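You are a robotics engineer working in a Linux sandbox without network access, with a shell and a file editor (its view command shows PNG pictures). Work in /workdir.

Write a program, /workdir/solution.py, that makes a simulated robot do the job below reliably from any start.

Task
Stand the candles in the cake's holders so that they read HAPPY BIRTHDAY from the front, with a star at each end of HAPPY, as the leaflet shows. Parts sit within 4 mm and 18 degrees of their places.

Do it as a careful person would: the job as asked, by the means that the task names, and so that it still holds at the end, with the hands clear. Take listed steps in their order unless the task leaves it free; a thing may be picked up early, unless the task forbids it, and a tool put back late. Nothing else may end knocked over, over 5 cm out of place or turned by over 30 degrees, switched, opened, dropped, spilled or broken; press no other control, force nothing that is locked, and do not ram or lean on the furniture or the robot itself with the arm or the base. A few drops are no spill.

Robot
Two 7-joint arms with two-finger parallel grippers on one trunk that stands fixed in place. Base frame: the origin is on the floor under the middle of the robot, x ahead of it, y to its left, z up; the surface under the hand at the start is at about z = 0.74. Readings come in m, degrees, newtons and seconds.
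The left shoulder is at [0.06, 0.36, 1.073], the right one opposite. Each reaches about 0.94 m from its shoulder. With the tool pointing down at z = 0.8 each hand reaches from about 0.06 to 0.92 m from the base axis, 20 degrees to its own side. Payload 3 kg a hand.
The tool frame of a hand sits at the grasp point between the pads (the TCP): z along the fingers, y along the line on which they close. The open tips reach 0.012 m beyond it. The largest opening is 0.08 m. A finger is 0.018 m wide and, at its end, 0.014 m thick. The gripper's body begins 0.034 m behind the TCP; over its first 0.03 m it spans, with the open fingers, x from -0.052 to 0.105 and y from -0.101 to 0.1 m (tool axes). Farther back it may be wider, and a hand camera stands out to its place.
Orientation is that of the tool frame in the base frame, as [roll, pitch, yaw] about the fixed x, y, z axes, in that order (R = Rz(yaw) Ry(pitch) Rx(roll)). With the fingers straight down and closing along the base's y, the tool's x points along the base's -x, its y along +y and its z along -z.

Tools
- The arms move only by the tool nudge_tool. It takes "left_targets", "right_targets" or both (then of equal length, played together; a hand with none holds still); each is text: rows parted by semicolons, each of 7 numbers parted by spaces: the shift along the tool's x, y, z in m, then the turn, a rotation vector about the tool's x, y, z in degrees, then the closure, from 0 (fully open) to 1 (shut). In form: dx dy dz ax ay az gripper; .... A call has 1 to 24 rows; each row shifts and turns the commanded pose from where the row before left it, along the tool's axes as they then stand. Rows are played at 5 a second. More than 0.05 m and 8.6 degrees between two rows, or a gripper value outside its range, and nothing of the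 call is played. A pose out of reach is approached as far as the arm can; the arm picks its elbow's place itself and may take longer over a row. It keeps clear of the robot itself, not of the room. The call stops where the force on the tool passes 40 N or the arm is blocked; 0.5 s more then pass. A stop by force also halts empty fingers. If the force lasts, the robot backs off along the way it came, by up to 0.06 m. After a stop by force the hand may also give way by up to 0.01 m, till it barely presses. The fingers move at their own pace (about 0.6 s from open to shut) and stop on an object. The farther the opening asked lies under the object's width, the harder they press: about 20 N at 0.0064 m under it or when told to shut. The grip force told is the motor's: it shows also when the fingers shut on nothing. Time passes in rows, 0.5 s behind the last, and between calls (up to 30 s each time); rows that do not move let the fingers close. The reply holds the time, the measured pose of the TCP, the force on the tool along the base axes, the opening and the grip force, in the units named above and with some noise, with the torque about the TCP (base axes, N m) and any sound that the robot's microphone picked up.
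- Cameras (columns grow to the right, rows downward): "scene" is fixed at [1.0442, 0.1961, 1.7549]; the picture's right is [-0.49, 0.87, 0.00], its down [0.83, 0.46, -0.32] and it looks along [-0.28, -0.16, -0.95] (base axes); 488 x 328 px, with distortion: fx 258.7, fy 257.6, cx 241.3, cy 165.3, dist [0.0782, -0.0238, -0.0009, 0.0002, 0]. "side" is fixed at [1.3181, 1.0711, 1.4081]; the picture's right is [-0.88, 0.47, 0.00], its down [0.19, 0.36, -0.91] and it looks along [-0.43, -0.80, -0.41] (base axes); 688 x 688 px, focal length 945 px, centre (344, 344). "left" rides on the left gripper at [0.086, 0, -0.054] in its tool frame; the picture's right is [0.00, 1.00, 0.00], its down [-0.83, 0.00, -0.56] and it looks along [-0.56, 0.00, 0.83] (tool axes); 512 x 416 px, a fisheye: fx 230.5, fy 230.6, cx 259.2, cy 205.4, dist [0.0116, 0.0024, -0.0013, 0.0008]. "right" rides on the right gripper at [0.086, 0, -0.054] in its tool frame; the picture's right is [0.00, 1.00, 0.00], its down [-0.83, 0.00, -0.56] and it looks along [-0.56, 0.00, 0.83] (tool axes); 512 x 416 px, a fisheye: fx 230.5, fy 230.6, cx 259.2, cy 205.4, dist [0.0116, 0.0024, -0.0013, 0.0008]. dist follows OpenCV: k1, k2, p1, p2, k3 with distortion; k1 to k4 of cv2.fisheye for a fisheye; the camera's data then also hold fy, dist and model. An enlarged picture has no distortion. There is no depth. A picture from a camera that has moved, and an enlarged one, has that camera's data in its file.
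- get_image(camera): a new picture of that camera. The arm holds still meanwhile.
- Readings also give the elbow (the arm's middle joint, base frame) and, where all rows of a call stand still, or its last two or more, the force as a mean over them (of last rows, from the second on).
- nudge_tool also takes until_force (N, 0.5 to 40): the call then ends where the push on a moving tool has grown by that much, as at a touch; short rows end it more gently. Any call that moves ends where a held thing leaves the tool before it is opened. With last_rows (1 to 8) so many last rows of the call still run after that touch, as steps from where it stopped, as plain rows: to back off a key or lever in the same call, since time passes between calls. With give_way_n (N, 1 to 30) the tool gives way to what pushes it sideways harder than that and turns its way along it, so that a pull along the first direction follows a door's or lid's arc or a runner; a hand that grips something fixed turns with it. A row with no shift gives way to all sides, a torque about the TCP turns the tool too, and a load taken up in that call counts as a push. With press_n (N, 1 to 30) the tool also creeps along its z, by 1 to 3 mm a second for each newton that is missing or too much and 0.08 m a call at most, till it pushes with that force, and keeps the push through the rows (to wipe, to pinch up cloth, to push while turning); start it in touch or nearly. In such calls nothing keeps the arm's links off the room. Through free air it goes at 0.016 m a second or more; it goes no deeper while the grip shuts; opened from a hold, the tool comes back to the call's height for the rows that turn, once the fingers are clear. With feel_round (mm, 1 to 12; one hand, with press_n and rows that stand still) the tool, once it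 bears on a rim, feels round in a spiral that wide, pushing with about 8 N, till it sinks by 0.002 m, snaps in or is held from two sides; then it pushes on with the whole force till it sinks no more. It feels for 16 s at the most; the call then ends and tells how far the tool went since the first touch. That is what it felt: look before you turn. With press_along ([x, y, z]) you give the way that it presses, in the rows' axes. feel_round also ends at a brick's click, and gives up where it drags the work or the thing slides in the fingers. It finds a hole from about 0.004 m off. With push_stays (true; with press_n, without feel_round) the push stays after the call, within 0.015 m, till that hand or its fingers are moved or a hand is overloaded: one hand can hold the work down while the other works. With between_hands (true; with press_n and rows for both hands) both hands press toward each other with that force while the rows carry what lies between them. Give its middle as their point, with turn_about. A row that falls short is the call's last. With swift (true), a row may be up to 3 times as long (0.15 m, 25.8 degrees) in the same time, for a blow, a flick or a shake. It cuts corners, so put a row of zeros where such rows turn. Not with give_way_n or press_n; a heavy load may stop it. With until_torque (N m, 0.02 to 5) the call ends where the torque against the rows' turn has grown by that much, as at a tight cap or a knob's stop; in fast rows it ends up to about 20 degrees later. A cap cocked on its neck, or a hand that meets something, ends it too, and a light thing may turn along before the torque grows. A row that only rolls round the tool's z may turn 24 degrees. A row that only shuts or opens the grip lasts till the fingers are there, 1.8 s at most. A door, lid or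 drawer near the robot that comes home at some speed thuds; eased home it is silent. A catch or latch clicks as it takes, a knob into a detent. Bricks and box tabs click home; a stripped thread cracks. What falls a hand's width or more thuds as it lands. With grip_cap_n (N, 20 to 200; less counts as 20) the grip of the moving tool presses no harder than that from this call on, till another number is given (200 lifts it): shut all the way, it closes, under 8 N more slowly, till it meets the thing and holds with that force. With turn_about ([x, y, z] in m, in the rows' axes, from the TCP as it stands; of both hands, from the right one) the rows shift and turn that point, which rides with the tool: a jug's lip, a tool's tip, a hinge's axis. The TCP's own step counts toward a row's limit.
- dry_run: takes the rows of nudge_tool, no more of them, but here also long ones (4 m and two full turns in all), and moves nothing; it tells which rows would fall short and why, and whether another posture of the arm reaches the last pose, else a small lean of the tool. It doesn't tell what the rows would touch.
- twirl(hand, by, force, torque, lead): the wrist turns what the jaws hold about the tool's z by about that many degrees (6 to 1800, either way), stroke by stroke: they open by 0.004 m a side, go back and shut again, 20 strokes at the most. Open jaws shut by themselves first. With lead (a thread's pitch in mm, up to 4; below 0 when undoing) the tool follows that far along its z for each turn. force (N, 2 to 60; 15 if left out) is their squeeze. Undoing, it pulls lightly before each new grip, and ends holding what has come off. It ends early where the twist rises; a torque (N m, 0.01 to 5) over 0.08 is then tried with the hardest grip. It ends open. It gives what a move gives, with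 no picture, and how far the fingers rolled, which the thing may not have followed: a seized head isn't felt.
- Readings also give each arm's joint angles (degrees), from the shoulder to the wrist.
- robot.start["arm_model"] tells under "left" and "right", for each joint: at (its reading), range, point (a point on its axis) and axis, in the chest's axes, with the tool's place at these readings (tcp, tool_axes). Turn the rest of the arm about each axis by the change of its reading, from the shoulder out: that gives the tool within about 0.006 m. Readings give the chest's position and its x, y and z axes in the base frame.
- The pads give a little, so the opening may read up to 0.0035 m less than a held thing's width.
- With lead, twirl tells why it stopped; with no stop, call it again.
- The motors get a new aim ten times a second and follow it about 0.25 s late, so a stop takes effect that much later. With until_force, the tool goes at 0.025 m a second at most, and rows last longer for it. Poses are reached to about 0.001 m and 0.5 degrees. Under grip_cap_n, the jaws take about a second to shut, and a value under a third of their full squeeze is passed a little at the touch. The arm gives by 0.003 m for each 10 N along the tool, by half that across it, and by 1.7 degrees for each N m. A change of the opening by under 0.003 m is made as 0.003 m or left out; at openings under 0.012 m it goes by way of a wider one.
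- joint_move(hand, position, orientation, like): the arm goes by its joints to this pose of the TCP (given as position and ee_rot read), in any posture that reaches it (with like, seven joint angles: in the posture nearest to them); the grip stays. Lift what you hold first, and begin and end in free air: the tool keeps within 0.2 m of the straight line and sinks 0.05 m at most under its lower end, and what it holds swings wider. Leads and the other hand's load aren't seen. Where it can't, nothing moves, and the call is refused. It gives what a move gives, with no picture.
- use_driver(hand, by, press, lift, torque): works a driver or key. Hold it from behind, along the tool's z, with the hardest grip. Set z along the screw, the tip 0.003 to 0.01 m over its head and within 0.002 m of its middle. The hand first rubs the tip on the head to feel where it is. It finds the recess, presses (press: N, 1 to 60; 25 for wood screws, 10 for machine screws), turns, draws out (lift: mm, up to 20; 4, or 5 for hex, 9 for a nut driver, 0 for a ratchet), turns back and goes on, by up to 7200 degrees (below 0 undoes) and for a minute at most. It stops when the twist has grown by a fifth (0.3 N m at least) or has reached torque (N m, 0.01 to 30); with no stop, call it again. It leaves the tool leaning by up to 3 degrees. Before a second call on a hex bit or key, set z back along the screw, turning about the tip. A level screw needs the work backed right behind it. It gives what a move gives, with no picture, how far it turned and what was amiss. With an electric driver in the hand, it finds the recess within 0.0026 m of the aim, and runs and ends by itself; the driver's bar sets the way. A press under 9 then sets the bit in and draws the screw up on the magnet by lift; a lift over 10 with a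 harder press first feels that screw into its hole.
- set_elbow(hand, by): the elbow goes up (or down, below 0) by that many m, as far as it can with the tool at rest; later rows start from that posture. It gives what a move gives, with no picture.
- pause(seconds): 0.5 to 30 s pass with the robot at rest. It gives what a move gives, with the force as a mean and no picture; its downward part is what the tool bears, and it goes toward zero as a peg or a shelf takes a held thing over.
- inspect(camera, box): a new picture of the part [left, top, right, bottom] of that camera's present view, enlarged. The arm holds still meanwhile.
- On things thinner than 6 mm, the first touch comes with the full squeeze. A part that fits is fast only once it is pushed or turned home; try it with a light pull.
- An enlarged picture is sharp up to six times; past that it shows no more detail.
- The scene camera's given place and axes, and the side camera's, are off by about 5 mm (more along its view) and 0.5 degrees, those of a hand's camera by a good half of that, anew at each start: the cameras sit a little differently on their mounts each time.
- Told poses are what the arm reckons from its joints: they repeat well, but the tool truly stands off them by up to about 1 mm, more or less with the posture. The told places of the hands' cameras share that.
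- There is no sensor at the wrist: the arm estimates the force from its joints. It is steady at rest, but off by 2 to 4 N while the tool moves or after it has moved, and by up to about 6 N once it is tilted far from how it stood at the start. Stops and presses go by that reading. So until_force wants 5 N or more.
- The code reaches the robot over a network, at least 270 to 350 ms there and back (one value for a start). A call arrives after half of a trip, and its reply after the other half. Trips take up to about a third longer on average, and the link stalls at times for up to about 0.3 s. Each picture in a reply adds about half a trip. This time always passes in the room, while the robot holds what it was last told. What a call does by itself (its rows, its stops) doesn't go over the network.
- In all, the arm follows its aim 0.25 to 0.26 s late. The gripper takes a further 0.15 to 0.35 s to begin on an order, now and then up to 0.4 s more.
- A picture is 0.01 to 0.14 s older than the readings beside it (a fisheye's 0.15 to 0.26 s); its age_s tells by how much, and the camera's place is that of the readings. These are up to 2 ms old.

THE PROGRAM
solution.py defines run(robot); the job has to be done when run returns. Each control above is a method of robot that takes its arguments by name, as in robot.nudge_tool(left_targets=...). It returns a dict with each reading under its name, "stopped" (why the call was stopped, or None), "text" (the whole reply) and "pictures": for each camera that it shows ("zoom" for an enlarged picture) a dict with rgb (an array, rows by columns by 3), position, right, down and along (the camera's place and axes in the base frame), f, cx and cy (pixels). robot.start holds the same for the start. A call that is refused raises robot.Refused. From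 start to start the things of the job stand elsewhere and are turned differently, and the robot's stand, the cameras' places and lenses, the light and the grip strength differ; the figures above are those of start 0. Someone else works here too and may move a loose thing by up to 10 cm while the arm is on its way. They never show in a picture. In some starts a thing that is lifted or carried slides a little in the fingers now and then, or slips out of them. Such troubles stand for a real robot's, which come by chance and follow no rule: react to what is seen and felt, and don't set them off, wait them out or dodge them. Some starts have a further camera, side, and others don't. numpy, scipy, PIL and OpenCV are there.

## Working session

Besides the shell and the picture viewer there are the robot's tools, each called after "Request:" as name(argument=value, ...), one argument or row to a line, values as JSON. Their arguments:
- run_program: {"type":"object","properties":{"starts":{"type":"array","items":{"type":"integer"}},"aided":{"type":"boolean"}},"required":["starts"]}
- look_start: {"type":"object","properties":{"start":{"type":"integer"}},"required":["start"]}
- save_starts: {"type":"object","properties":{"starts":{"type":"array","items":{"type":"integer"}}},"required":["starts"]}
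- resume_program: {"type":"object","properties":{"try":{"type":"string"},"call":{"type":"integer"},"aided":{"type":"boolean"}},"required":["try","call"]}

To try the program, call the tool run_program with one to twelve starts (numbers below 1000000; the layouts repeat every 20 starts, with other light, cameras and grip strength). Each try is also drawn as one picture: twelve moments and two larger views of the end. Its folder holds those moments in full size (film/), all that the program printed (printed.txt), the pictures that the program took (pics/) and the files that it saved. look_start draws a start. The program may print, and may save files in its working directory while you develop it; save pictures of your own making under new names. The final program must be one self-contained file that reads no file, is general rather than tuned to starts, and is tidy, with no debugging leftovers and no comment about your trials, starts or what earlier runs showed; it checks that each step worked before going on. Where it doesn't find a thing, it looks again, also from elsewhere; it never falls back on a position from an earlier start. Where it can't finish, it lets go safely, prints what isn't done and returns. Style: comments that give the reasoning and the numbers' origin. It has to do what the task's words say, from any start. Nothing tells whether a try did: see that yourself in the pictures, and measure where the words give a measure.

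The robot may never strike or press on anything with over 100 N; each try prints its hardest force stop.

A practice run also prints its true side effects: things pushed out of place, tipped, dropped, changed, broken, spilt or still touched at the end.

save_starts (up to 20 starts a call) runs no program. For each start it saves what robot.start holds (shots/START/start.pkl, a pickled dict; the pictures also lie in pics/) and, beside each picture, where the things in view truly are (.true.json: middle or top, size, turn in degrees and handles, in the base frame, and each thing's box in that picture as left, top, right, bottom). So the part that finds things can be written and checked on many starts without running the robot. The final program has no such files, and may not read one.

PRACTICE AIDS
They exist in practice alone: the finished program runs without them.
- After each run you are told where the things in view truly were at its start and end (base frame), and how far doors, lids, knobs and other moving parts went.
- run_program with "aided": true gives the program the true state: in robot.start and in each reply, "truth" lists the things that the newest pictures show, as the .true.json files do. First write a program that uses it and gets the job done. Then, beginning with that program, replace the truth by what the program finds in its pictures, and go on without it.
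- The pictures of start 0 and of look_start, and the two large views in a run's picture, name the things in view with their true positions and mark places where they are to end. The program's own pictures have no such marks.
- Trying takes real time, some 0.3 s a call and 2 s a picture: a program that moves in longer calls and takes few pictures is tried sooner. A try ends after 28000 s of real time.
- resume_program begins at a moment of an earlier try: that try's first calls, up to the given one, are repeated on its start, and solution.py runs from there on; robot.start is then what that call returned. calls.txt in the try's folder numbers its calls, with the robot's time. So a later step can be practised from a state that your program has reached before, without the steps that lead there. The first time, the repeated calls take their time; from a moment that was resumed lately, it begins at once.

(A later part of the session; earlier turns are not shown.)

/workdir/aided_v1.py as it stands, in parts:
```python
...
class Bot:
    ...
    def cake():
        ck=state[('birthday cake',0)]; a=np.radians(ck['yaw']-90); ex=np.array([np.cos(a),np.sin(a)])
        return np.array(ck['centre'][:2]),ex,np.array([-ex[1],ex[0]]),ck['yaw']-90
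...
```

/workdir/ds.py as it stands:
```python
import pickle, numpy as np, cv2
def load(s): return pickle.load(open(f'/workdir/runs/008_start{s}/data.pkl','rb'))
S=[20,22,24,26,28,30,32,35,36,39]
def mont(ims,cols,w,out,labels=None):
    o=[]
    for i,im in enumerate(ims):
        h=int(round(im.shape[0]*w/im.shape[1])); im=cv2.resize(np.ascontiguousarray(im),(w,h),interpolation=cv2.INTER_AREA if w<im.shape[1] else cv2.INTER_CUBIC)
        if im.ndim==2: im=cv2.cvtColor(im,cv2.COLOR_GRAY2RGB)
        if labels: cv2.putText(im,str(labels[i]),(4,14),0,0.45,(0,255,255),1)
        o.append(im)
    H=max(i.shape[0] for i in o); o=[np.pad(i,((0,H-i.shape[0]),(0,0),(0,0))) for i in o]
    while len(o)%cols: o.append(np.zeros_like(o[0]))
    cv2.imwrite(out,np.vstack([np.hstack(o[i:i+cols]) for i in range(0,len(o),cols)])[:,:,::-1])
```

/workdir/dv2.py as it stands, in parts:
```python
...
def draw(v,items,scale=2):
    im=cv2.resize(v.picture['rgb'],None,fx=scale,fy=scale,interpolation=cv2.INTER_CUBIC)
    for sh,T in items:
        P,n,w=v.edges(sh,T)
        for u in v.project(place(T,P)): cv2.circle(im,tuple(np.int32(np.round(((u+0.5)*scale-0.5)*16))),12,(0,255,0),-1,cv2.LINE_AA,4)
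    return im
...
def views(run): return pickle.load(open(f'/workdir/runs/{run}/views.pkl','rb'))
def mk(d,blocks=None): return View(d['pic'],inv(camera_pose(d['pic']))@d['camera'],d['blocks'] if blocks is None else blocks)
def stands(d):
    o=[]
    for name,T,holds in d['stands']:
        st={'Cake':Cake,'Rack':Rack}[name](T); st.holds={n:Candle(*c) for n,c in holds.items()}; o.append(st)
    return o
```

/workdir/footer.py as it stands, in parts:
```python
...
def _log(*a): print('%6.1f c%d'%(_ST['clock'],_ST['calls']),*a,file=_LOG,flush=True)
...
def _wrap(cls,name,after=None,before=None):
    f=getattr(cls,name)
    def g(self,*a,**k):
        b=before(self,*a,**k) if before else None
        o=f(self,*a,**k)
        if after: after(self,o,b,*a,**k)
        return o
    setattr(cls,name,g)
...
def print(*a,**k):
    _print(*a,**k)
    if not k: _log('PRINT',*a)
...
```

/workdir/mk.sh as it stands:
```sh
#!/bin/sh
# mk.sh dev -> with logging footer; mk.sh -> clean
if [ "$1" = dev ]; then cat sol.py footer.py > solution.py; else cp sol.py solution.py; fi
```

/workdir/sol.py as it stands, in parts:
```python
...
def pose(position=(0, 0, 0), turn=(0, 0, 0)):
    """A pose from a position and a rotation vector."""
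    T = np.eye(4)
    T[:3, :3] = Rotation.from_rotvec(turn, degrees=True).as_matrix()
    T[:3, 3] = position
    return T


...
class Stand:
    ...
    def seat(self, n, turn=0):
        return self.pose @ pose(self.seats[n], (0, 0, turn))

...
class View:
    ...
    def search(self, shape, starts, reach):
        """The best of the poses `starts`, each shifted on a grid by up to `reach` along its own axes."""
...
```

Request:
run_program(
  starts=[112,113,114,115,116,117,118,119,124,130],
)

```text
start 112: the program ran to its end; ended at 682 s after 334 calls; force stops 0; side effects: none; picture: runs/016_start112/film.png
truly, at the start (base frame, m): birthday cake middle [0.62, -0.091, 0.779], turned 90.0 degrees; star candle middle [0.574, 0.191, 0.778], turned 90.0 degrees; letter h candle middle [0.633, -0.39, 0.778], turned 90.0 degrees; letter a candle middle [0.683, 0.124, 0.778], turned 90.0 degrees; letter p candle middle [0.687, -0.322, 0.778], turned 90.0 degrees; letter p candle middle [0.575, 0.123, 0.778], turned 90.0 degrees; letter y candle middle [0.579, -0.39, 0.778], turned 90.0 degrees; star candle middle [0.741, -0.322, 0.778], turned 90.0 degrees; letter b candle middle [0.737, 0.124, 0.778], turned 90.0 degrees; letter i candle middle [0.687, -0.39, 0.778], turned 90.0 degrees; letter r candle middle [0.629, 0.123, 0.778], turned 90.0 degrees; letter t candle middle [0.579, -0.322, 0.778], turned 90.0 degrees; letter h candle middle [0.682, 0.192, 0.778], turned 90.0 degrees; letter d candle middle [0.741, -0.39, 0.778], turned 90.0 degrees; letter a candle middle [0.633, -0.322, 0.778], turned 90.0 degrees; letter y candle middle [0.628, 0.191, 0.778], turned 90.0 degrees
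truly, at the end (base frame, m): birthday cake middle [0.62, -0.091, 0.779], turned 90.0 degrees; star candle middle [0.591, 0.003, 0.83], turned 89.0 degrees; letter h candle middle [0.59, -0.153, 0.83], turned 90.0 degrees; letter a candle middle [0.649, -0.013, 0.83], turned 90.0 degrees; letter p candle middle [0.59, -0.091, 0.83], turned 89.0 degrees; letter p candle middle [0.591, -0.059, 0.83], turned 89.0 degrees; letter y candle middle [0.591, -0.028, 0.83], turned 90.0 degrees; star candle middle [0.589, -0.184, 0.83], turned 90.0 degrees; letter b candle middle [0.648, -0.199, 0.83], turned 89.0 degrees; letter i candle middle [0.648, -0.169, 0.83], turned 90.0 degrees; letter r candle middle [0.648, -0.137, 0.83], turned 90.0 degrees; letter t candle middle [0.648, -0.107, 0.83], turned 89.0 degrees; letter h candle middle [0.648, -0.075, 0.83], turned 90.0 degrees; letter d candle middle [0.648, -0.045, 0.83], turned 89.0 degrees; letter a candle middle [0.59, -0.121, 0.83], turned 89.0 degrees; letter y candle middle [0.649, 0.017, 0.83], turned 90.0 degrees
The cake reads HAPPY BIRTHDAY.

start 113: the program ran to its end; ended at 693 s after 337 calls; force stops 0; side effects: none; picture: runs/016_start113/film.png
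truly, at the start (base frame, m): birthday cake middle [0.601, -0.006, 0.779], turned 92.0 degrees; star candle middle [0.529, 0.29, 0.778], turned 90.0 degrees; letter h candle middle [0.583, -0.29, 0.778], turned 90.0 degrees; letter a candle middle [0.637, 0.222, 0.778], turned 90.0 degrees; letter p candle middle [0.637, -0.222, 0.778], turned 90.0 degrees; letter p candle middle [0.529, 0.222, 0.778], turned 90.0 degrees; letter y candle middle [0.529, -0.29, 0.778], turned 90.0 degrees; star candle middle [0.691, -0.222, 0.778], turned 90.0 degrees; letter b candle middle [0.691, 0.222, 0.778], turned 90.0 degrees; letter i candle middle [0.637, -0.29, 0.778], turned 90.0 degrees; letter r candle middle [0.583, 0.222, 0.778], turned 90.0 degrees; letter t candle middle [0.529, -0.222, 0.778], turned 90.0 degrees; letter h candle middle [0.637, 0.29, 0.778], turned 90.0 degrees; letter d candle middle [0.691, -0.29, 0.778], turned 90.0 degrees; letter a candle middle [0.583, -0.222, 0.778], turned 90.0 degrees; letter y candle middle [0.583, 0.29, 0.778], turned 90.0 degrees
truly, at the end (base frame, m): birthday cake middle [0.601, -0.006, 0.779], turned 92.0 degrees; star candle middle [0.568, 0.085, 0.83], turned 92.0 degrees; letter h candle middle [0.573, -0.069, 0.83], turned 92.0 degrees; letter a candle middle [0.626, 0.072, 0.83], turned 92.0 degrees; letter p candle middle [0.571, -0.007, 0.83], turned 92.0 degrees; letter p candle middle [0.57, 0.024, 0.83], turned 93.0 degrees; letter y candle middle [0.569, 0.055, 0.83], turned 91.0 degrees; star candle middle [0.574, -0.1, 0.83], turned 92.0 degrees; letter b candle middle [0.633, -0.114, 0.83], turned 92.0 degrees; letter i candle middle [0.631, -0.083, 0.83], turned 92.0 degrees; letter r candle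 middle [0.63, -0.052, 0.83], turned 93.0 degrees; letter t candle middle [0.629, -0.021, 0.83], turned 92.0 degrees; letter h candle middle [0.628, 0.01, 0.83], turned 92.0 degrees; letter d candle middle [0.628, 0.041, 0.83], turned 91.0 degrees; letter a candle middle [0.572, -0.038, 0.83], turned 91.0 degrees; letter y candle middle [0.625, 0.103, 0.83], turned 92.0 degrees
The cake reads HAPPY BIRTHDAY.

start 114: the program ran to its end; ended at 707 s after 336 calls; force stops 0; side effects: none; picture: runs/016_start114/film.png
truly, at the start (base frame, m): birthday cake middle [0.62, -0.091, 0.779], turned 93.0 degrees; star candle middle [0.529, 0.19, 0.778], turned 90.0 degrees; letter h candle middle [0.583, -0.39, 0.778], turned 90.0 degrees; letter a candle middle [0.637, 0.122, 0.778], turned 90.0 degrees; letter p candle middle [0.637, -0.322, 0.778], turned 90.0 degrees; letter p candle middle [0.529, 0.122, 0.778], turned 90.0 degrees; letter y candle middle [0.529, -0.39, 0.778], turned 90.0 degrees; star candle middle [0.691, -0.322, 0.778], turned 90.0 degrees; letter b candle middle [0.691, 0.122, 0.778], turned 90.0 degrees; letter i candle middle [0.637, -0.39, 0.778], turned 90.0 degrees; letter r candle middle [0.583, 0.122, 0.778], turned 90.0 degrees; letter t candle middle [0.529, -0.322, 0.778], turned 90.0 degrees; letter h candle middle [0.637, 0.19, 0.778], turned 90.0 degrees; letter d candle middle [0.691, -0.39, 0.778], turned 90.0 degrees; letter a candle middle [0.583, -0.322, 0.778], turned 90.0 degrees; letter y candle middle [0.583, 0.19, 0.778], turned 90.0 degrees
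truly, at the end (base frame, m): birthday cake middle [0.62, -0.091, 0.779], turned 93.0 degrees; star candle middle [0.586, 0.0, 0.83], turned 93.0 degrees; letter h candle middle [0.593, -0.155, 0.83], turned 93.0 degrees; letter a candle middle [0.645, -0.012, 0.83], turned 93.0 degrees; letter p candle middle [0.591, -0.093, 0.83], turned 93.0 degrees; letter p candle middle [0.589, -0.062, 0.83], turned 94.0 degrees; letter y candle middle [0.588, -0.031, 0.83], turned 93.0 degrees; star candle middle [0.595, -0.186, 0.83], turned 93.0 degrees; letter b candle middle [0.653, -0.198, 0.83], turned 92.0 degrees; letter i candle middle [0.652, -0.168, 0.83], turned 93.0 degrees; letter r candle middle [0.65, -0.137, 0.83], turned 93.0 degrees; letter t candle middle [0.649, -0.106, 0.83], turned 93.0 degrees; letter h candle middle [0.648, -0.075, 0.83], turned 92.0 degrees; letter d candle middle [0.646, -0.044, 0.83], turned 93.0 degrees; letter a candle middle [0.592, -0.124, 0.83], turned 93.0 degrees; letter y candle middle [0.643, 0.018, 0.83], turned 93.0 degrees
The cake reads HAPPY BIRTHDAY.

start 115: the program ran to its end; ended at 706 s after 337 calls; force stops 0; side effects: none; picture: runs/016_start115/film.png
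truly, at the start (base frame, m): birthday cake middle [0.577, 0.003, 0.779], turned 94.0 degrees; star candle middle [0.529, 0.29, 0.778], turned 90.0 degrees; letter h candle middle [0.583, -0.29, 0.778], turned 90.0 degrees; letter a candle middle [0.637, 0.222, 0.778], turned 90.0 degrees; letter p candle middle [0.637, -0.222, 0.778], turned 90.0 degrees; letter p candle middle [0.529, 0.222, 0.778], turned 90.0 degrees; letter y candle middle [0.529, -0.29, 0.778], turned 90.0 degrees; star candle middle [0.691, -0.222, 0.778], turned 90.0 degrees; letter b candle middle [0.691, 0.222, 0.778], turned 90.0 degrees; letter i candle middle [0.637, -0.29, 0.778], turned 90.0 degrees; letter r candle middle [0.583, 0.222, 0.778], turned 90.0 degrees; letter t candle middle [0.529, -0.222, 0.778], turned 90.0 degrees; letter h candle middle [0.637, 0.29, 0.778], turned 90.0 degrees; letter d candle middle [0.691, -0.29, 0.778], turned 90.0 degrees; letter a candle middle [0.583, -0.222, 0.778], turned 90.0 degrees; letter y candle middle [0.583, 0.29, 0.778], turned 90.0 degrees
truly, at the end (base frame, m): birthday cake middle [0.576, 0.003, 0.779], turned 94.0 degrees; star candle middle [0.54, 0.094, 0.83], turned 93.0 degrees; letter h candle middle [0.551, -0.06, 0.83], turned 93.0 degrees; letter a candle middle [0.599, 0.083, 0.83], turned 94.0 degrees; letter p candle middle [0.547, 0.001, 0.83], turned 94.0 degrees; letter p candle middle [0.544, 0.032, 0.83], turned 94.0 degrees; letter y candle middle [0.542, 0.063, 0.83], turned 93.0 degrees; star candle middle [0.553, -0.091, 0.83], turned 94.0 degrees; letter b candle middle [0.612, -0.103, 0.83], turned 94.0 degrees; letter i candle middle [0.609, -0.072, 0.83], turned 94.0 degrees; letter r candle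 middle [0.607, -0.041, 0.83], turned 94.0 degrees; letter t candle middle [0.605, -0.011, 0.83], turned 93.0 degrees; letter h candle middle [0.603, 0.021, 0.83], turned 94.0 degrees; letter d candle middle [0.601, 0.051, 0.83], turned 94.0 degrees; letter a candle middle [0.549, -0.029, 0.83], turned 94.0 degrees; letter y candle middle [0.597, 0.114, 0.83], turned 93.0 degrees
The cake reads HAPPY BIRTHDAY.

start 116: the program ran to its end; ended at 700 s after 337 calls; force stops 0; side effects: none; picture: runs/016_start116/film.png
truly, at the start (base frame, m): birthday cake middle [0.714, 0.044, 0.779], turned 92.0 degrees; star candle middle [0.629, 0.34, 0.778], turned 90.0 degrees; letter h candle middle [0.683, -0.24, 0.778], turned 90.0 degrees; letter a candle middle [0.737, 0.272, 0.778], turned 90.0 degrees; letter p candle middle [0.737, -0.172, 0.778], turned 90.0 degrees; letter p candle middle [0.629, 0.272, 0.778], turned 90.0 degrees; letter y candle middle [0.629, -0.24, 0.778], turned 90.0 degrees; star candle middle [0.791, -0.172, 0.778], turned 90.0 degrees; letter b candle middle [0.791, 0.272, 0.778], turned 90.0 degrees; letter i candle middle [0.737, -0.24, 0.778], turned 90.0 degrees; letter r candle middle [0.683, 0.272, 0.778], turned 90.0 degrees; letter t candle middle [0.629, -0.172, 0.778], turned 90.0 degrees; letter h candle middle [0.737, 0.34, 0.778], turned 90.0 degrees; letter d candle middle [0.791, -0.24, 0.778], turned 90.0 degrees; letter a candle middle [0.683, -0.172, 0.778], turned 90.0 degrees; letter y candle middle [0.683, 0.34, 0.778], turned 90.0 degrees
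truly, at the end (base frame, m): birthday cake middle [0.714, 0.044, 0.779], turned 92.0 degrees; star candle middle [0.681, 0.135, 0.83], turned 92.0 degrees; letter h candle middle [0.686, -0.019, 0.83], turned 91.0 degrees; letter a candle middle [0.74, 0.122, 0.83], turned 92.0 degrees; letter p candle middle [0.684, 0.043, 0.83], turned 92.0 degrees; letter p candle middle [0.683, 0.073, 0.83], turned 92.0 degrees; letter y candle middle [0.682, 0.105, 0.83], turned 92.0 degrees; star candle middle [0.687, -0.05, 0.83], turned 92.0 degrees; letter b candle middle [0.745, -0.063, 0.83], turned 92.0 degrees; letter i candle middle [0.745, -0.032, 0.83], turned 92.0 degrees; letter r candle middle [0.743, -0.001, 0.83], turned 92.0 degrees; letter t candle middle [0.742, 0.029, 0.83], turned 93.0 degrees; letter h candle middle [0.742, 0.06, 0.83], turned 92.0 degrees; letter d candle middle [0.74, 0.091, 0.83], turned 92.0 degrees; letter a candle middle [0.685, 0.012, 0.83], turned 91.0 degrees; letter y candle middle [0.739, 0.153, 0.83], turned 91.0 degrees
The cake reads HAPPY BIRTHDAY.

start 117: the program ran to its end; ended at 693 s after 337 calls; force stops 0; side effects: none; picture: runs/016_start117/film.png
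truly, at the start (base frame, m): birthday cake middle [0.686, 0.045, 0.779], turned 87.0 degrees; star candle middle [0.629, 0.34, 0.778], turned 90.0 degrees; letter h candle middle [0.683, -0.24, 0.778], turned 90.0 degrees; letter a candle middle [0.737, 0.272, 0.778], turned 90.0 degrees; letter p candle middle [0.737, -0.172, 0.778], turned 90.0 degrees; letter p candle middle [0.629, 0.272, 0.778], turned 90.0 degrees; letter y candle middle [0.629, -0.24, 0.778], turned 90.0 degrees; star candle middle [0.791, -0.172, 0.778], turned 90.0 degrees; letter b candle middle [0.791, 0.272, 0.778], turned 90.0 degrees; letter i candle middle [0.737, -0.24, 0.778], turned 90.0 degrees; letter r candle middle [0.683, 0.272, 0.778], turned 90.0 degrees; letter t candle middle [0.629, -0.172, 0.778], turned 90.0 degrees; letter h candle middle [0.737, 0.34, 0.778], turned 90.0 degrees; letter d candle middle [0.791, -0.24, 0.778], turned 90.0 degrees; letter a candle middle [0.683, -0.172, 0.778], turned 90.0 degrees; letter y candle middle [0.683, 0.34, 0.778], turned 90.0 degrees
truly, at the end (base frame, m): birthday cake middle [0.686, 0.045, 0.779], turned 87.0 degrees; star candle middle [0.66, 0.139, 0.83], turned 87.0 degrees; letter h candle middle [0.653, -0.015, 0.83], turned 87.0 degrees; letter a candle middle [0.717, 0.122, 0.83], turned 88.0 degrees; letter p candle middle [0.655, 0.046, 0.83], turned 87.0 degrees; letter p candle middle [0.657, 0.077, 0.83], turned 86.0 degrees; letter y candle middle [0.659, 0.108, 0.83], turned 87.0 degrees; star candle middle [0.651, -0.046, 0.83], turned 88.0 degrees; letter b candle middle [0.708, -0.064, 0.83], turned 87.0 degrees; letter i candle middle [0.71, -0.033, 0.83], turned 88.0 degrees; letter r candle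 middle [0.711, -0.002, 0.83], turned 88.0 degrees; letter t candle middle [0.712, 0.029, 0.83], turned 87.0 degrees; letter h candle middle [0.714, 0.06, 0.83], turned 87.0 degrees; letter d candle middle [0.715, 0.091, 0.83], turned 87.0 degrees; letter a candle middle [0.654, 0.016, 0.83], turned 87.0 degrees; letter y candle middle [0.719, 0.152, 0.83], turned 88.0 degrees
The cake reads HAPPY BIRTHDAY.

start 118: the program ran to its end; ended at 695 s after 337 calls; force stops 0; side effects: none; picture: runs/016_start118/film.png
truly, at the start (base frame, m): birthday cake middle [0.625, -0.04, 0.779], turned 91.0 degrees; star candle middle [0.529, 0.24, 0.778], turned 90.0 degrees; letter h candle middle [0.578, -0.333, 0.778], turned 89.0 degrees; letter a candle middle [0.637, 0.172, 0.778], turned 90.0 degrees; letter p candle middle [0.634, -0.266, 0.778], turned 89.0 degrees; letter p candle middle [0.529, 0.172, 0.778], turned 90.0 degrees; letter y candle middle [0.524, -0.331, 0.778], turned 89.0 degrees; star candle middle [0.688, -0.267, 0.778], turned 89.0 degrees; letter b candle middle [0.691, 0.172, 0.778], turned 90.0 degrees; letter i candle middle [0.632, -0.334, 0.778], turned 89.0 degrees; letter r candle middle [0.583, 0.172, 0.778], turned 90.0 degrees; letter t candle middle [0.526, -0.263, 0.778], turned 89.0 degrees; letter h candle middle [0.637, 0.24, 0.778], turned 90.0 degrees; letter d candle middle [0.686, -0.335, 0.778], turned 89.0 degrees; letter a candle middle [0.58, -0.264, 0.778], turned 89.0 degrees; letter y candle middle [0.583, 0.24, 0.778], turned 90.0 degrees
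truly, at the end (base frame, m): birthday cake middle [0.624, -0.04, 0.779], turned 91.0 degrees; star candle middle [0.592, 0.052, 0.83], turned 91.0 degrees; letter h candle middle [0.596, -0.102, 0.83], turned 92.0 degrees; letter a candle middle [0.651, 0.038, 0.83], turned 91.0 degrees; letter p candle middle [0.594, -0.041, 0.83], turned 91.0 degrees; letter p candle middle [0.594, -0.01, 0.83], turned 92.0 degrees; letter y candle middle [0.593, 0.021, 0.83], turned 92.0 degrees; star candle middle [0.597, -0.133, 0.83], turned 91.0 degrees; letter b candle middle [0.655, -0.148, 0.83], turned 92.0 degrees; letter i candle middle [0.654, -0.117, 0.83], turned 91.0 degrees; letter r candle middle [0.654, -0.086, 0.83], turned 92.0 degrees; letter t candle middle [0.653, -0.055, 0.83], turned 91.0 degrees; letter h candle middle [0.652, -0.024, 0.83], turned 92.0 degrees; letter d candle middle [0.651, 0.007, 0.83], turned 92.0 degrees; letter a candle middle [0.595, -0.072, 0.83], turned 92.0 degrees; letter y candle middle [0.65, 0.069, 0.83], turned 92.0 degrees
The cake reads HAPPY BIRTHDAY.

start 119: the program ran to its end; ended at 703 s after 335 calls; force stops 0; side effects: none; picture: runs/016_start119/film.png
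truly, at the start (base frame, m): birthday cake middle [0.724, 0.049, 0.779], turned 89.0 degrees; star candle middle [0.629, 0.34, 0.778], turned 90.0 degrees; letter h candle middle [0.683, -0.234, 0.778], turned 89.0 degrees; letter a candle middle [0.737, 0.272, 0.778], turned 90.0 degrees; letter p candle middle [0.738, -0.166, 0.778], turned 89.0 degrees; letter p candle middle [0.629, 0.272, 0.778], turned 90.0 degrees; letter y candle middle [0.629, -0.233, 0.778], turned 89.0 degrees; star candle middle [0.792, -0.166, 0.778], turned 89.0 degrees; letter b candle middle [0.791, 0.272, 0.778], turned 90.0 degrees; letter i candle middle [0.737, -0.234, 0.778], turned 89.0 degrees; letter r candle middle [0.683, 0.272, 0.778], turned 90.0 degrees; letter t candle middle [0.63, -0.165, 0.778], turned 89.0 degrees; letter h candle middle [0.737, 0.34, 0.778], turned 90.0 degrees; letter d candle middle [0.791, -0.234, 0.778], turned 89.0 degrees; letter a candle middle [0.684, -0.165, 0.778], turned 89.0 degrees; letter y candle middle [0.683, 0.34, 0.778], turned 90.0 degrees
truly, at the end (base frame, m): birthday cake middle [0.724, 0.05, 0.779], turned 89.0 degrees; star candle middle [0.695, 0.143, 0.83], turned 89.0 degrees; letter h candle middle [0.693, -0.012, 0.83], turned 90.0 degrees; letter a candle middle [0.753, 0.127, 0.83], turned 89.0 degrees; letter p candle middle [0.694, 0.05, 0.83], turned 87.0 degrees; letter p candle middle [0.694, 0.08, 0.83], turned 90.0 degrees; letter y candle middle [0.695, 0.112, 0.83], turned 90.0 degrees; star candle middle [0.693, -0.043, 0.83], turned 89.0 degrees; letter b candle middle [0.75, -0.06, 0.83], turned 90.0 degrees; letter i candle middle [0.751, -0.028, 0.83], turned 89.0 degrees; letter r candle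 middle [0.752, 0.003, 0.83], turned 90.0 degrees; letter t candle middle [0.752, 0.034, 0.83], turned 89.0 degrees; letter h candle middle [0.752, 0.065, 0.83], turned 90.0 degrees; letter d candle middle [0.753, 0.096, 0.83], turned 89.0 degrees; letter a candle middle [0.694, 0.019, 0.83], turned 90.0 degrees; letter y candle middle [0.753, 0.158, 0.83], turned 90.0 degrees
The cake reads HAPPY BIRTHDAY.

start 124: the program ran to its end; ended at 714 s after 354 calls; force stops 0; side effects: none; picture: runs/016_start124/film.png
truly, at the start (base frame, m): birthday cake middle [0.702, 0.091, 0.779], turned 91.0 degrees; star candle middle [0.629, 0.39, 0.778], turned 90.0 degrees; letter h candle middle [0.683, -0.19, 0.778], turned 90.0 degrees; letter a candle middle [0.737, 0.322, 0.778], turned 90.0 degrees; letter p candle middle [0.737, -0.122, 0.778], turned 90.0 degrees; letter p candle middle [0.629, 0.322, 0.778], turned 90.0 degrees; letter y candle middle [0.629, -0.19, 0.778], turned 90.0 degrees; star candle middle [0.791, -0.122, 0.778], turned 90.0 degrees; letter b candle middle [0.791, 0.322, 0.778], turned 90.0 degrees; letter i candle middle [0.737, -0.19, 0.778], turned 90.0 degrees; letter r candle middle [0.683, 0.322, 0.778], turned 90.0 degrees; letter t candle middle [0.629, -0.122, 0.778], turned 90.0 degrees; letter h candle middle [0.737, 0.39, 0.778], turned 90.0 degrees; letter d candle middle [0.791, -0.19, 0.778], turned 90.0 degrees; letter a candle middle [0.683, -0.122, 0.778], turned 90.0 degrees; letter y candle middle [0.683, 0.39, 0.778], turned 90.0 degrees
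truly, at the end (base frame, m): birthday cake middle [0.701, 0.091, 0.779], turned 91.0 degrees; star candle middle [0.669, 0.183, 0.83], turned 91.0 degrees; letter h candle middle [0.673, 0.028, 0.83], turned 91.0 degrees; letter a candle middle [0.728, 0.169, 0.83], turned 91.0 degrees; letter p candle middle [0.672, 0.09, 0.83], turned 91.0 degrees; letter p candle middle [0.671, 0.121, 0.83], turned 90.0 degrees; letter y candle middle [0.67, 0.152, 0.83], turned 91.0 degrees; star candle middle [0.674, -0.003, 0.83], turned 91.0 degrees; letter b candle middle [0.732, -0.017, 0.83], turned 91.0 degrees; letter i candle middle [0.731, 0.014, 0.83], turned 91.0 degrees; letter r candle middle [0.73, 0.045, 0.83], turned 91.0 degrees; letter t candle middle [0.73, 0.076, 0.83], turned 91.0 degrees; letter h candle middle [0.729, 0.107, 0.83], turned 91.0 degrees; letter d candle middle [0.728, 0.138, 0.83], turned 91.0 degrees; letter a candle middle [0.672, 0.059, 0.83], turned 91.0 degrees; letter y candle middle [0.727, 0.2, 0.83], turned 91.0 degrees
The cake reads HAPPY BIRTHDAY.

start 130: the program ran to its end; ended at 846 s after 392 calls; force stops 0; side effects: none; picture: runs/016_start130/film.png
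truly, at the start (base frame, m): birthday cake middle [0.765, -0.061, 0.779], turned 91.0 degrees; star candle middle [0.679, 0.24, 0.778], turned 90.0 degrees; letter h candle middle [0.733, -0.34, 0.778], turned 90.0 degrees; letter a candle middle [0.787, 0.172, 0.778], turned 90.0 degrees; letter p candle middle [0.787, -0.272, 0.778], turned 90.0 degrees; letter p candle middle [0.679, 0.172, 0.778], turned 90.0 degrees; letter y candle middle [0.679, -0.34, 0.778], turned 90.0 degrees; star candle middle [0.841, -0.272, 0.778], turned 90.0 degrees; letter b candle middle [0.841, 0.172, 0.778], turned 90.0 degrees; letter i candle middle [0.787, -0.34, 0.778], turned 90.0 degrees; letter r candle middle [0.733, 0.172, 0.778], turned 90.0 degrees; letter t candle middle [0.679, -0.272, 0.778], turned 90.0 degrees; letter h candle middle [0.787, 0.24, 0.778], turned 90.0 degrees; letter d candle middle [0.841, -0.34, 0.778], turned 90.0 degrees; letter a candle middle [0.733, -0.272, 0.778], turned 90.0 degrees; letter y candle middle [0.733, 0.24, 0.778], turned 90.0 degrees
truly, at the end (base frame, m): birthday cake middle [0.765, -0.06, 0.779], turned 91.0 degrees; star candle middle [0.733, 0.032, 0.83], turned 91.0 degrees; letter h candle middle [0.735, -0.123, 0.83], turned 91.0 degrees; letter a candle middle [0.791, 0.018, 0.83], turned 91.0 degrees; letter p candle middle [0.734, -0.061, 0.83], turned 91.0 degrees; letter p candle middle [0.734, -0.03, 0.83], turned 90.0 degrees; letter y candle middle [0.733, 0.001, 0.83], turned 91.0 degrees; star candle middle [0.736, -0.154, 0.83], turned 91.0 degrees; letter b candle middle [0.794, -0.168, 0.83], turned 91.0 degrees; letter i candle middle [0.794, -0.137, 0.83], turned 91.0 degrees; letter r candle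 middle [0.793, -0.106, 0.83], turned 91.0 degrees; letter t candle middle [0.793, -0.076, 0.83], turned 91.0 degrees; letter h candle middle [0.793, -0.045, 0.83], turned 90.0 degrees; letter d candle middle [0.792, -0.014, 0.83], turned 91.0 degrees; letter a candle middle [0.735, -0.092, 0.83], turned 91.0 degrees; letter y candle middle [0.791, 0.048, 0.83], turned 90.0 degrees
The cake reads HAPPY BIRTHDAY.
```

```bash
cd /workdir && wc -l sol.py solution.py && ls runs | tail -3 && python3 summ.py 016 | grep -v "find . 0" | cut -c1-190
```

```text
   956 sol.py
  1018 solution.py
  1974 total
016_start119
016_start124
016_start130
016_start112 legs 15 find 0.42 stand 0.31 firm 0.52 askew+0.05 far 0.38  682.3 c334 end 123 pics, real 630 s cpu 109
      381.7 c171 LEG ('B', 'left', 'L3', 'C7', 7, (2.2))
016_start113 legs 15 find 0.46 stand 0.23 firm 0.48 askew+0.06 far 0.36  692.7 c337 end 123 pics, real 662 s cpu 111
016_start114 legs 15 find 0.45 stand 0.23 firm 0.49 askew+0.05 far 0.31  707.1 c336 end 123 pics, real 649 s cpu 108
016_start115 legs 15 find 0.45 stand 0.22 firm 0.51 askew+0.04 far 0.37  706.3 c337 end 123 pics, real 650 s cpu 108
      233.7 c88   grip askew 0.60 slid 0.59 firm 0.59 [-0.1 0.0 -2.1 0.2 0.2 -0.0]  w 0.0076
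016_start116 legs 15 find 0.48 stand 0.29 firm 0.49 askew+0.06 far 0.4  699.7 c337 end 123 pics, real 635 s cpu 110
      561.0 c266 LEG ('D', 'right', 'R3', 'C12', 7, (2.6))
016_start117 legs 15 find 0.45 stand 0.26 firm 0.49 askew+0.04 far 0.41  693.1 c337 end 123 pics, real 650 s cpu 107
016_start118 legs 15 find 0.48 stand 0.29 firm 0.46 askew+0.06 far 0.31  695.1 c337 end 123 pics, real 625 s cpu 106
016_start119 legs 15 find 0.45 stand 0.31 firm 0.48 askew+0.03 far 0.39  703.0 c335 end 123 pics, real 664 s cpu 111
      268.9 c102    STOPPED stopped in row 9 (left hand): force [-0.1, 0.5, 0.8] [0.2, -1.1, 0.4]
      396.8 c172 LEG ('B', 'left', 'L3', 'C7', 4, (2.2))
      562.3 c264 LEG ('D', 'right', 'R3', 'C12', 13, (4.8))
016_start124 legs 16 find 0.45 stand 0.33 firm 0.45 askew+0.05 far 0.31  714.0 c354 end 130 pics, real 666 s cpu 113
      171.0 c51   stand 0.38 [3.8 -2.4 0.0 0.0 0.0 -0.1]
      546.1 c264 LEG ('D', 'right', 'R3', 'R4', 0, (5.5))
016_start130 legs 17 find 0.42 stand 0.27 firm 0.49 askew+0.03 far 0.3  845.7 c392 end 143 pics, real 737 s cpu 148
      468.5 c189 LEG ('B', 'left', 'L3', 'L0', 4, (8.9))
      498.6 c207 LEG ('B', 'right', 'L0', 'C7', 7, (3.6))
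      524.1 c219   grip askew 0.56 slid 0.56 firm 0.56 [-0.0 0.2 -3.5 0.0 0.1 -0.1]  w 0.0076
      554.0 c237   grip askew 0.53 slid 0.53 firm 0.53 [-0.0 1.2 -3.2 -0.4 -0.0 0.0]  w 0.0076
      567.5 c245 LEG ('R', 'left', 'L1', 'L0', 0, (7.9))
      601.5 c264 LEG ('R', 'right', 'L0', 'C9', 7, (3.9))
      669.4 c302 LEG ('H', 'left', 'L6', 'C11', 13, (7.7))
      704.4 c321 LEG ('D', 'right', 'R3', 'C12', 4, (2.4))
      740.3 c340 LEG ('A', 'left', 'L2', 'C13', 4, (2.2))
```

```bash
cd /workdir && cp sol.py my/sol_v2.py && cat > inject.py <<'EOF'

# ---- DEV: wrong beliefs, standing in for things that were moved
_N={'pick':0}
def _before_pick(s,hand,seat,lean):
    _N['pick']+=1; n=_N['pick']
    if n in (4,13): seat.stand.pose=pose((0.035,-0.03,0) if n==4 else (-0.054,0.002,0))@seat.stand.pose; _log('INJECT rack',n)
def _after_pick(s,o,b,hand,seat,lean):
    n=_N['pick']
    if n in (2,8,11): s.cake.pose=pose({2:(-0.06,0.02,0),8:(0.0,-0.015,0),11:(0.012,0.008,0)}[n])@s.cake.pose; _log('INJECT cake',n)
_wrap(Job,'pick',_after_pick,_before_pick)
EOF
cat sol.py footer.py inject.py > solution.py; python3 -c "import solution"; rm -f log.txt
```

```text
(no output)
```

Request:
run_program(
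  starts=[61,65],
  aided=true,
)

```text
start 61: the program ran to its end; ended at 1250 s after 522 calls; force stops 0; side effects: none; picture: runs/017_start61/film.png
truly, at the start (base frame, m): birthday cake middle [0.623, 0.001, 0.779], turned 92.0 degrees; star candle middle [0.529, 0.29, 0.778], turned 90.0 degrees; letter h candle middle [0.583, -0.29, 0.778], turned 90.0 degrees; letter a candle middle [0.637, 0.222, 0.778], turned 90.0 degrees; letter p candle middle [0.637, -0.222, 0.778], turned 90.0 degrees; letter p candle middle [0.529, 0.222, 0.778], turned 90.0 degrees; letter y candle middle [0.529, -0.29, 0.778], turned 90.0 degrees; star candle middle [0.691, -0.222, 0.778], turned 90.0 degrees; letter b candle middle [0.691, 0.222, 0.778], turned 90.0 degrees; letter i candle middle [0.637, -0.29, 0.778], turned 90.0 degrees; letter r candle middle [0.583, 0.222, 0.778], turned 90.0 degrees; letter t candle middle [0.529, -0.222, 0.778], turned 90.0 degrees; letter h candle middle [0.637, 0.29, 0.778], turned 90.0 degrees; letter d candle middle [0.691, -0.29, 0.778], turned 90.0 degrees; letter a candle middle [0.583, -0.222, 0.778], turned 90.0 degrees; letter y candle middle [0.583, 0.29, 0.778], turned 90.0 degrees
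truly, at the end (base frame, m): birthday cake middle [0.624, 0.0, 0.779], turned 92.0 degrees; star candle middle [0.59, 0.092, 0.83], turned 92.0 degrees; letter h candle middle [0.596, -0.063, 0.83], turned 92.0 degrees; letter a candle middle [0.648, 0.079, 0.83], turned 92.0 degrees; letter p candle middle [0.594, -0.001, 0.83], turned 92.0 degrees; letter p candle middle [0.593, 0.03, 0.83], turned 92.0 degrees; letter y candle middle [0.592, 0.061, 0.83], turned 92.0 degrees; star candle middle [0.597, -0.094, 0.83], turned 93.0 degrees; letter b candle middle [0.656, -0.107, 0.83], turned 92.0 degrees; letter i candle middle [0.655, -0.076, 0.83], turned 92.0 degrees; letter r candle middle [0.653, -0.045, 0.83], turned 93.0 degrees; letter t candle middle [0.652, -0.014, 0.83], turned 92.0 degrees; letter h candle middle [0.651, 0.017, 0.83], turned 92.0 degrees; letter d candle middle [0.65, 0.048, 0.83], turned 91.0 degrees; letter a candle middle [0.595, -0.032, 0.83], turned 92.0 degrees; letter y candle middle [0.647, 0.11, 0.83], turned 92.0 degrees
Looking again: the cake or the rack isn't where it was seen
Looking again: the P isn't where it was seen
Looking again: the cake or the rack isn't where it was seen
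Looking again: the cake or the rack isn't where it was seen
Looking again: the I isn't where it was seen
The cake reads HAPPY BIRTHDAY.

start 65: the program ran to its end; ended at 1201 s after 520 calls; force stops 0; side effects: none; picture: runs/017_start65/film.png
truly, at the start (base frame, m): birthday cake middle [0.673, 0.055, 0.779], turned 86.0 degrees; star candle middle [0.579, 0.34, 0.778], turned 90.0 degrees; letter h candle middle [0.633, -0.24, 0.778], turned 90.0 degrees; letter a candle middle [0.687, 0.272, 0.778], turned 90.0 degrees; letter p candle middle [0.687, -0.172, 0.778], turned 90.0 degrees; letter p candle middle [0.579, 0.272, 0.778], turned 90.0 degrees; letter y candle middle [0.579, -0.24, 0.778], turned 90.0 degrees; star candle middle [0.741, -0.172, 0.778], turned 90.0 degrees; letter b candle middle [0.741, 0.272, 0.778], turned 90.0 degrees; letter i candle middle [0.687, -0.24, 0.778], turned 90.0 degrees; letter r candle middle [0.633, 0.272, 0.778], turned 90.0 degrees; letter t candle middle [0.579, -0.172, 0.778], turned 90.0 degrees; letter h candle middle [0.687, 0.34, 0.778], turned 90.0 degrees; letter d candle middle [0.741, -0.24, 0.778], turned 90.0 degrees; letter a candle middle [0.633, -0.172, 0.778], turned 90.0 degrees; letter y candle middle [0.633, 0.34, 0.778], turned 90.0 degrees
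truly, at the end (base frame, m): birthday cake middle [0.673, 0.055, 0.779], turned 86.0 degrees; star candle middle [0.649, 0.15, 0.83], turned 86.0 degrees; letter h candle middle [0.64, -0.005, 0.83], turned 87.0 degrees; letter a candle middle [0.706, 0.13, 0.83], turned 86.0 degrees; letter p candle middle [0.643, 0.057, 0.83], turned 86.0 degrees; letter p candle middle [0.645, 0.088, 0.83], turned 86.0 degrees; letter y candle middle [0.647, 0.119, 0.83], turned 87.0 degrees; star candle middle [0.637, -0.036, 0.83], turned 87.0 degrees; letter b candle middle [0.694, -0.055, 0.83], turned 87.0 degrees; letter i candle middle [0.696, -0.024, 0.83], turned 86.0 degrees; letter r candle middle [0.698, 0.007, 0.83], turned 86.0 degrees; letter t candle middle [0.7, 0.038, 0.83], turned 86.0 degrees; letter h candle middle [0.702, 0.069, 0.83], turned 86.0 degrees; letter d candle middle [0.704, 0.1, 0.83], turned 87.0 degrees; letter a candle middle [0.641, 0.026, 0.83], turned 87.0 degrees; letter y candle middle [0.708, 0.162, 0.83], turned 86.0 degrees
Looking again: the cake or the rack isn't where it was seen
Looking again: the P isn't where it was seen
Looking again: the cake or the rack isn't where it was seen
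Looking again: the cake or the rack isn't where it was seen
Looking again: the I isn't where it was seen
The cake reads HAPPY BIRTHDAY.
```

```bash
cd /workdir && ./mk.sh && cmp sol.py solution.py && grep -E -A3 "INJECT" runs/017_start61/log.txt | cut -c1-130; grep -E "^ *[0-9.]+ c[0-9]+ (read|cake)" runs/017_start65/log.txt | cut -c1-110 | head -24
```

```text
 188.8 c67 INJECT cake 2
 191.9 c69 PRINT Looking again: the cake or the rack isn't where it was seen
 201.4 c73   stand 0.47 [0.1 2.3 0.0 0.0 0.0 -0.1]
 201.4 c74   grip askew 0.61 slid 0.62 firm 0.62 [-0.1 -0.0 0.1 -0.1 0.3 -0.2] err [-0.3  2.7  0.2] yaw -0.5 tilt 1 w 0.0078
--
 331.5 c122 INJECT rack 4
 335.3 c124   find P 0.12 None pic 43
 335.3 c124 PRINT Looking again: the P isn't where it was seen
 368.1 c137 cake True 0.43 [623.9 1.0 818.0 0.0 0.0 2.1]
--
 543.5 c212 INJECT cake 8
 546.1 c214 PRINT Looking again: the cake or the rack isn't where it was seen
 551.3 c217   stand 0.45 [-0.4 1.3 0.0 0.0 0.0 -0.2]
 551.3 c218   grip askew 0.59 slid 0.59 firm 0.59 [0.1 0.1 0.0 0.1 -0.1 0.1] err [-0.6  2.3  0.2] yaw -0.3 tilt 1 w 0.0078
--
 732.2 c293 INJECT cake 11
 735.8 c295 PRINT Looking again: the cake or the rack isn't where it was seen
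 740.3 c297   stand 0.44 [0.4 -2.0 0.0 0.0 0.0 -0.1]
 740.3 c298   grip askew 0.54 slid 0.54 firm 0.54 [-0.0 -0.2 -0.1 -0.1 -0.1 -0.1] err [-0.  -2.5 -0.2] yaw -0.1 tilt 0 w 0.0078
--
 877.4 c348 INJECT rack 13
 884.2 c351   find I 0.06 None pic 120
 884.2 c351 PRINT Looking again: the I isn't where it was seen
 912.9 c363 cake True 0.42 [623.8 0.8 818.0 0.0 0.0 2.0]
  31.6 c13 cake True 0.32 [675.5 50.7 818.0 0.0 0.0 -3.3]
  89.8 c34 read Cake True [671.1 55.0 818.0 0.0 0.0 -3.4] 0.37 {} pic 12
 114.8 c37 read Rack True [659.0 -203.2 766.0 0.0 0.0 0.3] 0.55 {0: 'Y 0.8 0', 1: 'H 0.7 0', 2: 'I 1.0 0', 3: 
 128.6 c40 read Rack True [659.6 306.3 766.0 0.0 0.0 0.2] 0.57 {0: 'P 0.4 -0', 1: 'R 0.7 -0', 2: 'A 1.2 -0', 3
 232.8 c93 cake True 0.40 [671.5 54.4 818.0 0.0 0.0 -3.3]
 240.9 c96 read Cake True [671.1 55.1 818.0 0.0 0.0 -3.4] 0.37 {1: 'H 1.2 0'} pic 33
 265.4 c99 read Rack True [658.6 -203.3 766.0 0.0 0.0 0.4] 0.55 {0: 'Y 0.7 0', 1: 'A 1.0 1', 2: 'I 0.9 -0', 3:
 278.9 c102 read Rack True [659.7 306.2 766.0 0.0 0.0 0.2] 0.58 {0: 'P 0.4 -0', 1: 'R 0.6 -1', 2: 'A 1.1 -0', 
 353.6 c137 cake True 0.40 [671.7 54.3 818.0 0.0 0.0 -3.3]
 361.7 c140 read Cake True [671.3 55.1 818.0 0.0 0.0 -3.4] 0.37 {1: 'H 1.2 0', 2: 'A 0.5 0'} pic 47
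 385.9 c143 read Rack True [657.4 -203.4 766.0 0.0 0.0 0.2] 0.55 {0: 'Y 0.6 0', 2: 'I 0.7 0', 3: 'D 1.1 0', 4:
 399.3 c146 read Rack True [659.8 306.1 766.0 0.0 0.0 0.2] 0.58 {0: 'P 0.4 -0', 1: 'R 0.6 -1', 2: 'A 1.0 -0', 
 570.1 c237 cake True 0.38 [673.0 54.4 818.0 0.0 0.0 -3.4]
 578.2 c240 read Cake True [671.3 54.5 818.0 0.0 0.0 -3.5] 0.37 {1: 'H 1.2 0', 2: 'A 0.5 0', 3: 'P 0.9 -0', 4:
 601.8 c243 read Rack True [656.8 -202.8 766.0 0.0 0.0 0.4] 0.57 {0: '* 0.7 0', 2: 'I 0.6 0', 3: 'D 0.9 0', 4:
 616.2 c246 read Rack True [659.5 306.2 766.0 0.0 0.0 0.2] 0.57 {1: 'R 0.7 -0', 2: 'A 1.2 -0', 3: 'B 1.6 -1', 
 754.7 c318 cake True 0.40 [671.8 54.5 818.0 0.0 0.0 -3.3]
 762.9 c321 read Cake True [671.2 55.3 818.0 0.0 0.0 -3.5] 0.37 {0: '* 1.1 1', 1: 'H 1.3 0', 2: 'A 0.6 0', 3: 
 786.1 c324 read Rack True [656.3 -203.1 766.0 0.0 0.0 0.3] 0.56 {2: 'I 0.6 0', 3: 'D 1.1 -0', 4: 'T 0.6 0'} p
 800.4 c327 read Rack True [659.9 306.3 766.0 0.0 0.0 0.2] 0.58 {1: 'R 0.6 -1', 2: 'A 1.1 -0', 4: 'B 0.3 -0', 
 878.3 c362 cake True 0.37 [673.2 54.5 818.0 0.0 0.0 -3.4]
 886.5 c365 read Cake True [671.5 54.9 818.0 0.0 0.0 -3.5] 0.37 {0: '* 1.0 1', 1: 'H 1.2 0', 2: 'A 0.5 0', 3: 
 909.2 c368 read Rack True [656.5 -202.9 766.0 0.0 0.0 0.3] 0.57 {2: 'I 0.6 0', 3: 'D 1.0 -0', 4: 'T 0.7 0'} p
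 923.3 c371 read Rack True [660.1 306.3 766.0 0.0 0.0 0.2] 0.58 {1: 'R 0.5 -0', 2: 'A 1.0 -0', 5: 'Y 0.8 0', 6
```

```bash
cd /workdir && cat > u16.py <<'EOF'
import re,glob,numpy as np
first=[];second=[]
for f in sorted(glob.glob('/workdir/runs/01[456]*/log.txt')):
    k=0
    for l in open(f):
        if 'LEG (' in l: leg=re.search(r"LEG \((.*), np",l).group(1); k=0
        m=re.search(r'c(\d+)\s+stand (\d\.\d+) \[(.*?)\]',l)
        if m:
            (first if k==0 else second).append((float(m.group(2)),f.split('/')[-2],int(m.group(1)),leg,m.group(3))); k+=1
for L in (first,second):
    L.sort(); print(len(L),'median',L[len(L)//2][0])
    for o in L[:7]: print('  ',*o)
    D=np.array([o[4].split() for o in L],float); print('   sd',D.std(0).round(2),'max',abs(D).max(0))
from dv2 import *
from PIL import Image
ims=[]
for sc,run,call,leg,_ in second[:3]:
    V=views(run); i=[i for i,d in enumerate(V) if d['call']==call][0]; v=mk(V[i]); st=stands(V[i+1])[0]
    ims.append(draw(v,[(st,st.pose)],1))
Image.fromarray(np.hstack(ims)).save('my/a.png')
EOF
python3 u16.py
```

```text
305 median 0.38
   0.3 015_start103 276 'D', 'right', 'R3', 'C12', 0 -0.6 0.3 0.0 0.0 0.0 0.4
   0.3 015_start107 277 'D', 'right', 'R3', 'C12', 0 0.6 -1.0 0.0 0.0 0.0 0.3
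   0.3 016_start114 275 'D', 'right', 'R3', 'C12', 0 -0.2 0.4 0.0 0.0 0.0 -0.3
   0.31 015_start105 276 'D', 'right', 'R3', 'C12', 0 -0.6 0.5 0.0 0.0 0.0 -0.6
   0.31 015_start109 277 'D', 'right', 'R3', 'C12', 0 1.0 1.4 0.0 0.0 0.0 0.2
   0.31 015_start111 275 'D', 'right', 'R3', 'C12', 0 0.8 1.2 0.0 0.0 0.0 0.1
   0.31 016_start118 276 'D', 'right', 'R3', 'C12', 0 -1.3 0.8 0.0 0.0 0.0 0.1
   sd [0.91 0.93 0.   0.   0.   0.26] max [3.8 3.9 0.  0.  0.  0.8]
305 median 0.38
   0.22 016_start115 279 'D', 'right', 'R3', 'C12', 0 0.2 1.3 0.0 0.0 0.0 0.1
   0.23 016_start113 279 'D', 'right', 'R3', 'C12', 0 -0.3 -0.0 0.0 0.0 0.0 0.0
   0.23 016_start114 278 'D', 'right', 'R3', 'C12', 0 -0.4 0.8 0.0 0.0 0.0 0.0
   0.25 015_start107 280 'D', 'right', 'R3', 'C12', 0 -0.4 0.6 0.0 0.0 0.0 -0.1
   0.25 015_start111 278 'D', 'right', 'R3', 'C12', 0 -0.2 0.3 0.0 0.0 0.0 -0.1
   0.26 015_start105 279 'D', 'right', 'R3', 'C12', 0 -0.3 0.3 0.0 0.0 0.0 -0.1
   0.26 015_start109 280 'D', 'right', 'R3', 'C12', 0 -0.6 0.3 0.0 0.0 0.0 -0.0
   sd [0.29 0.5  0.   0.   0.   0.1 ] max [1.  1.8 0.  0.  0.  0.5]
```

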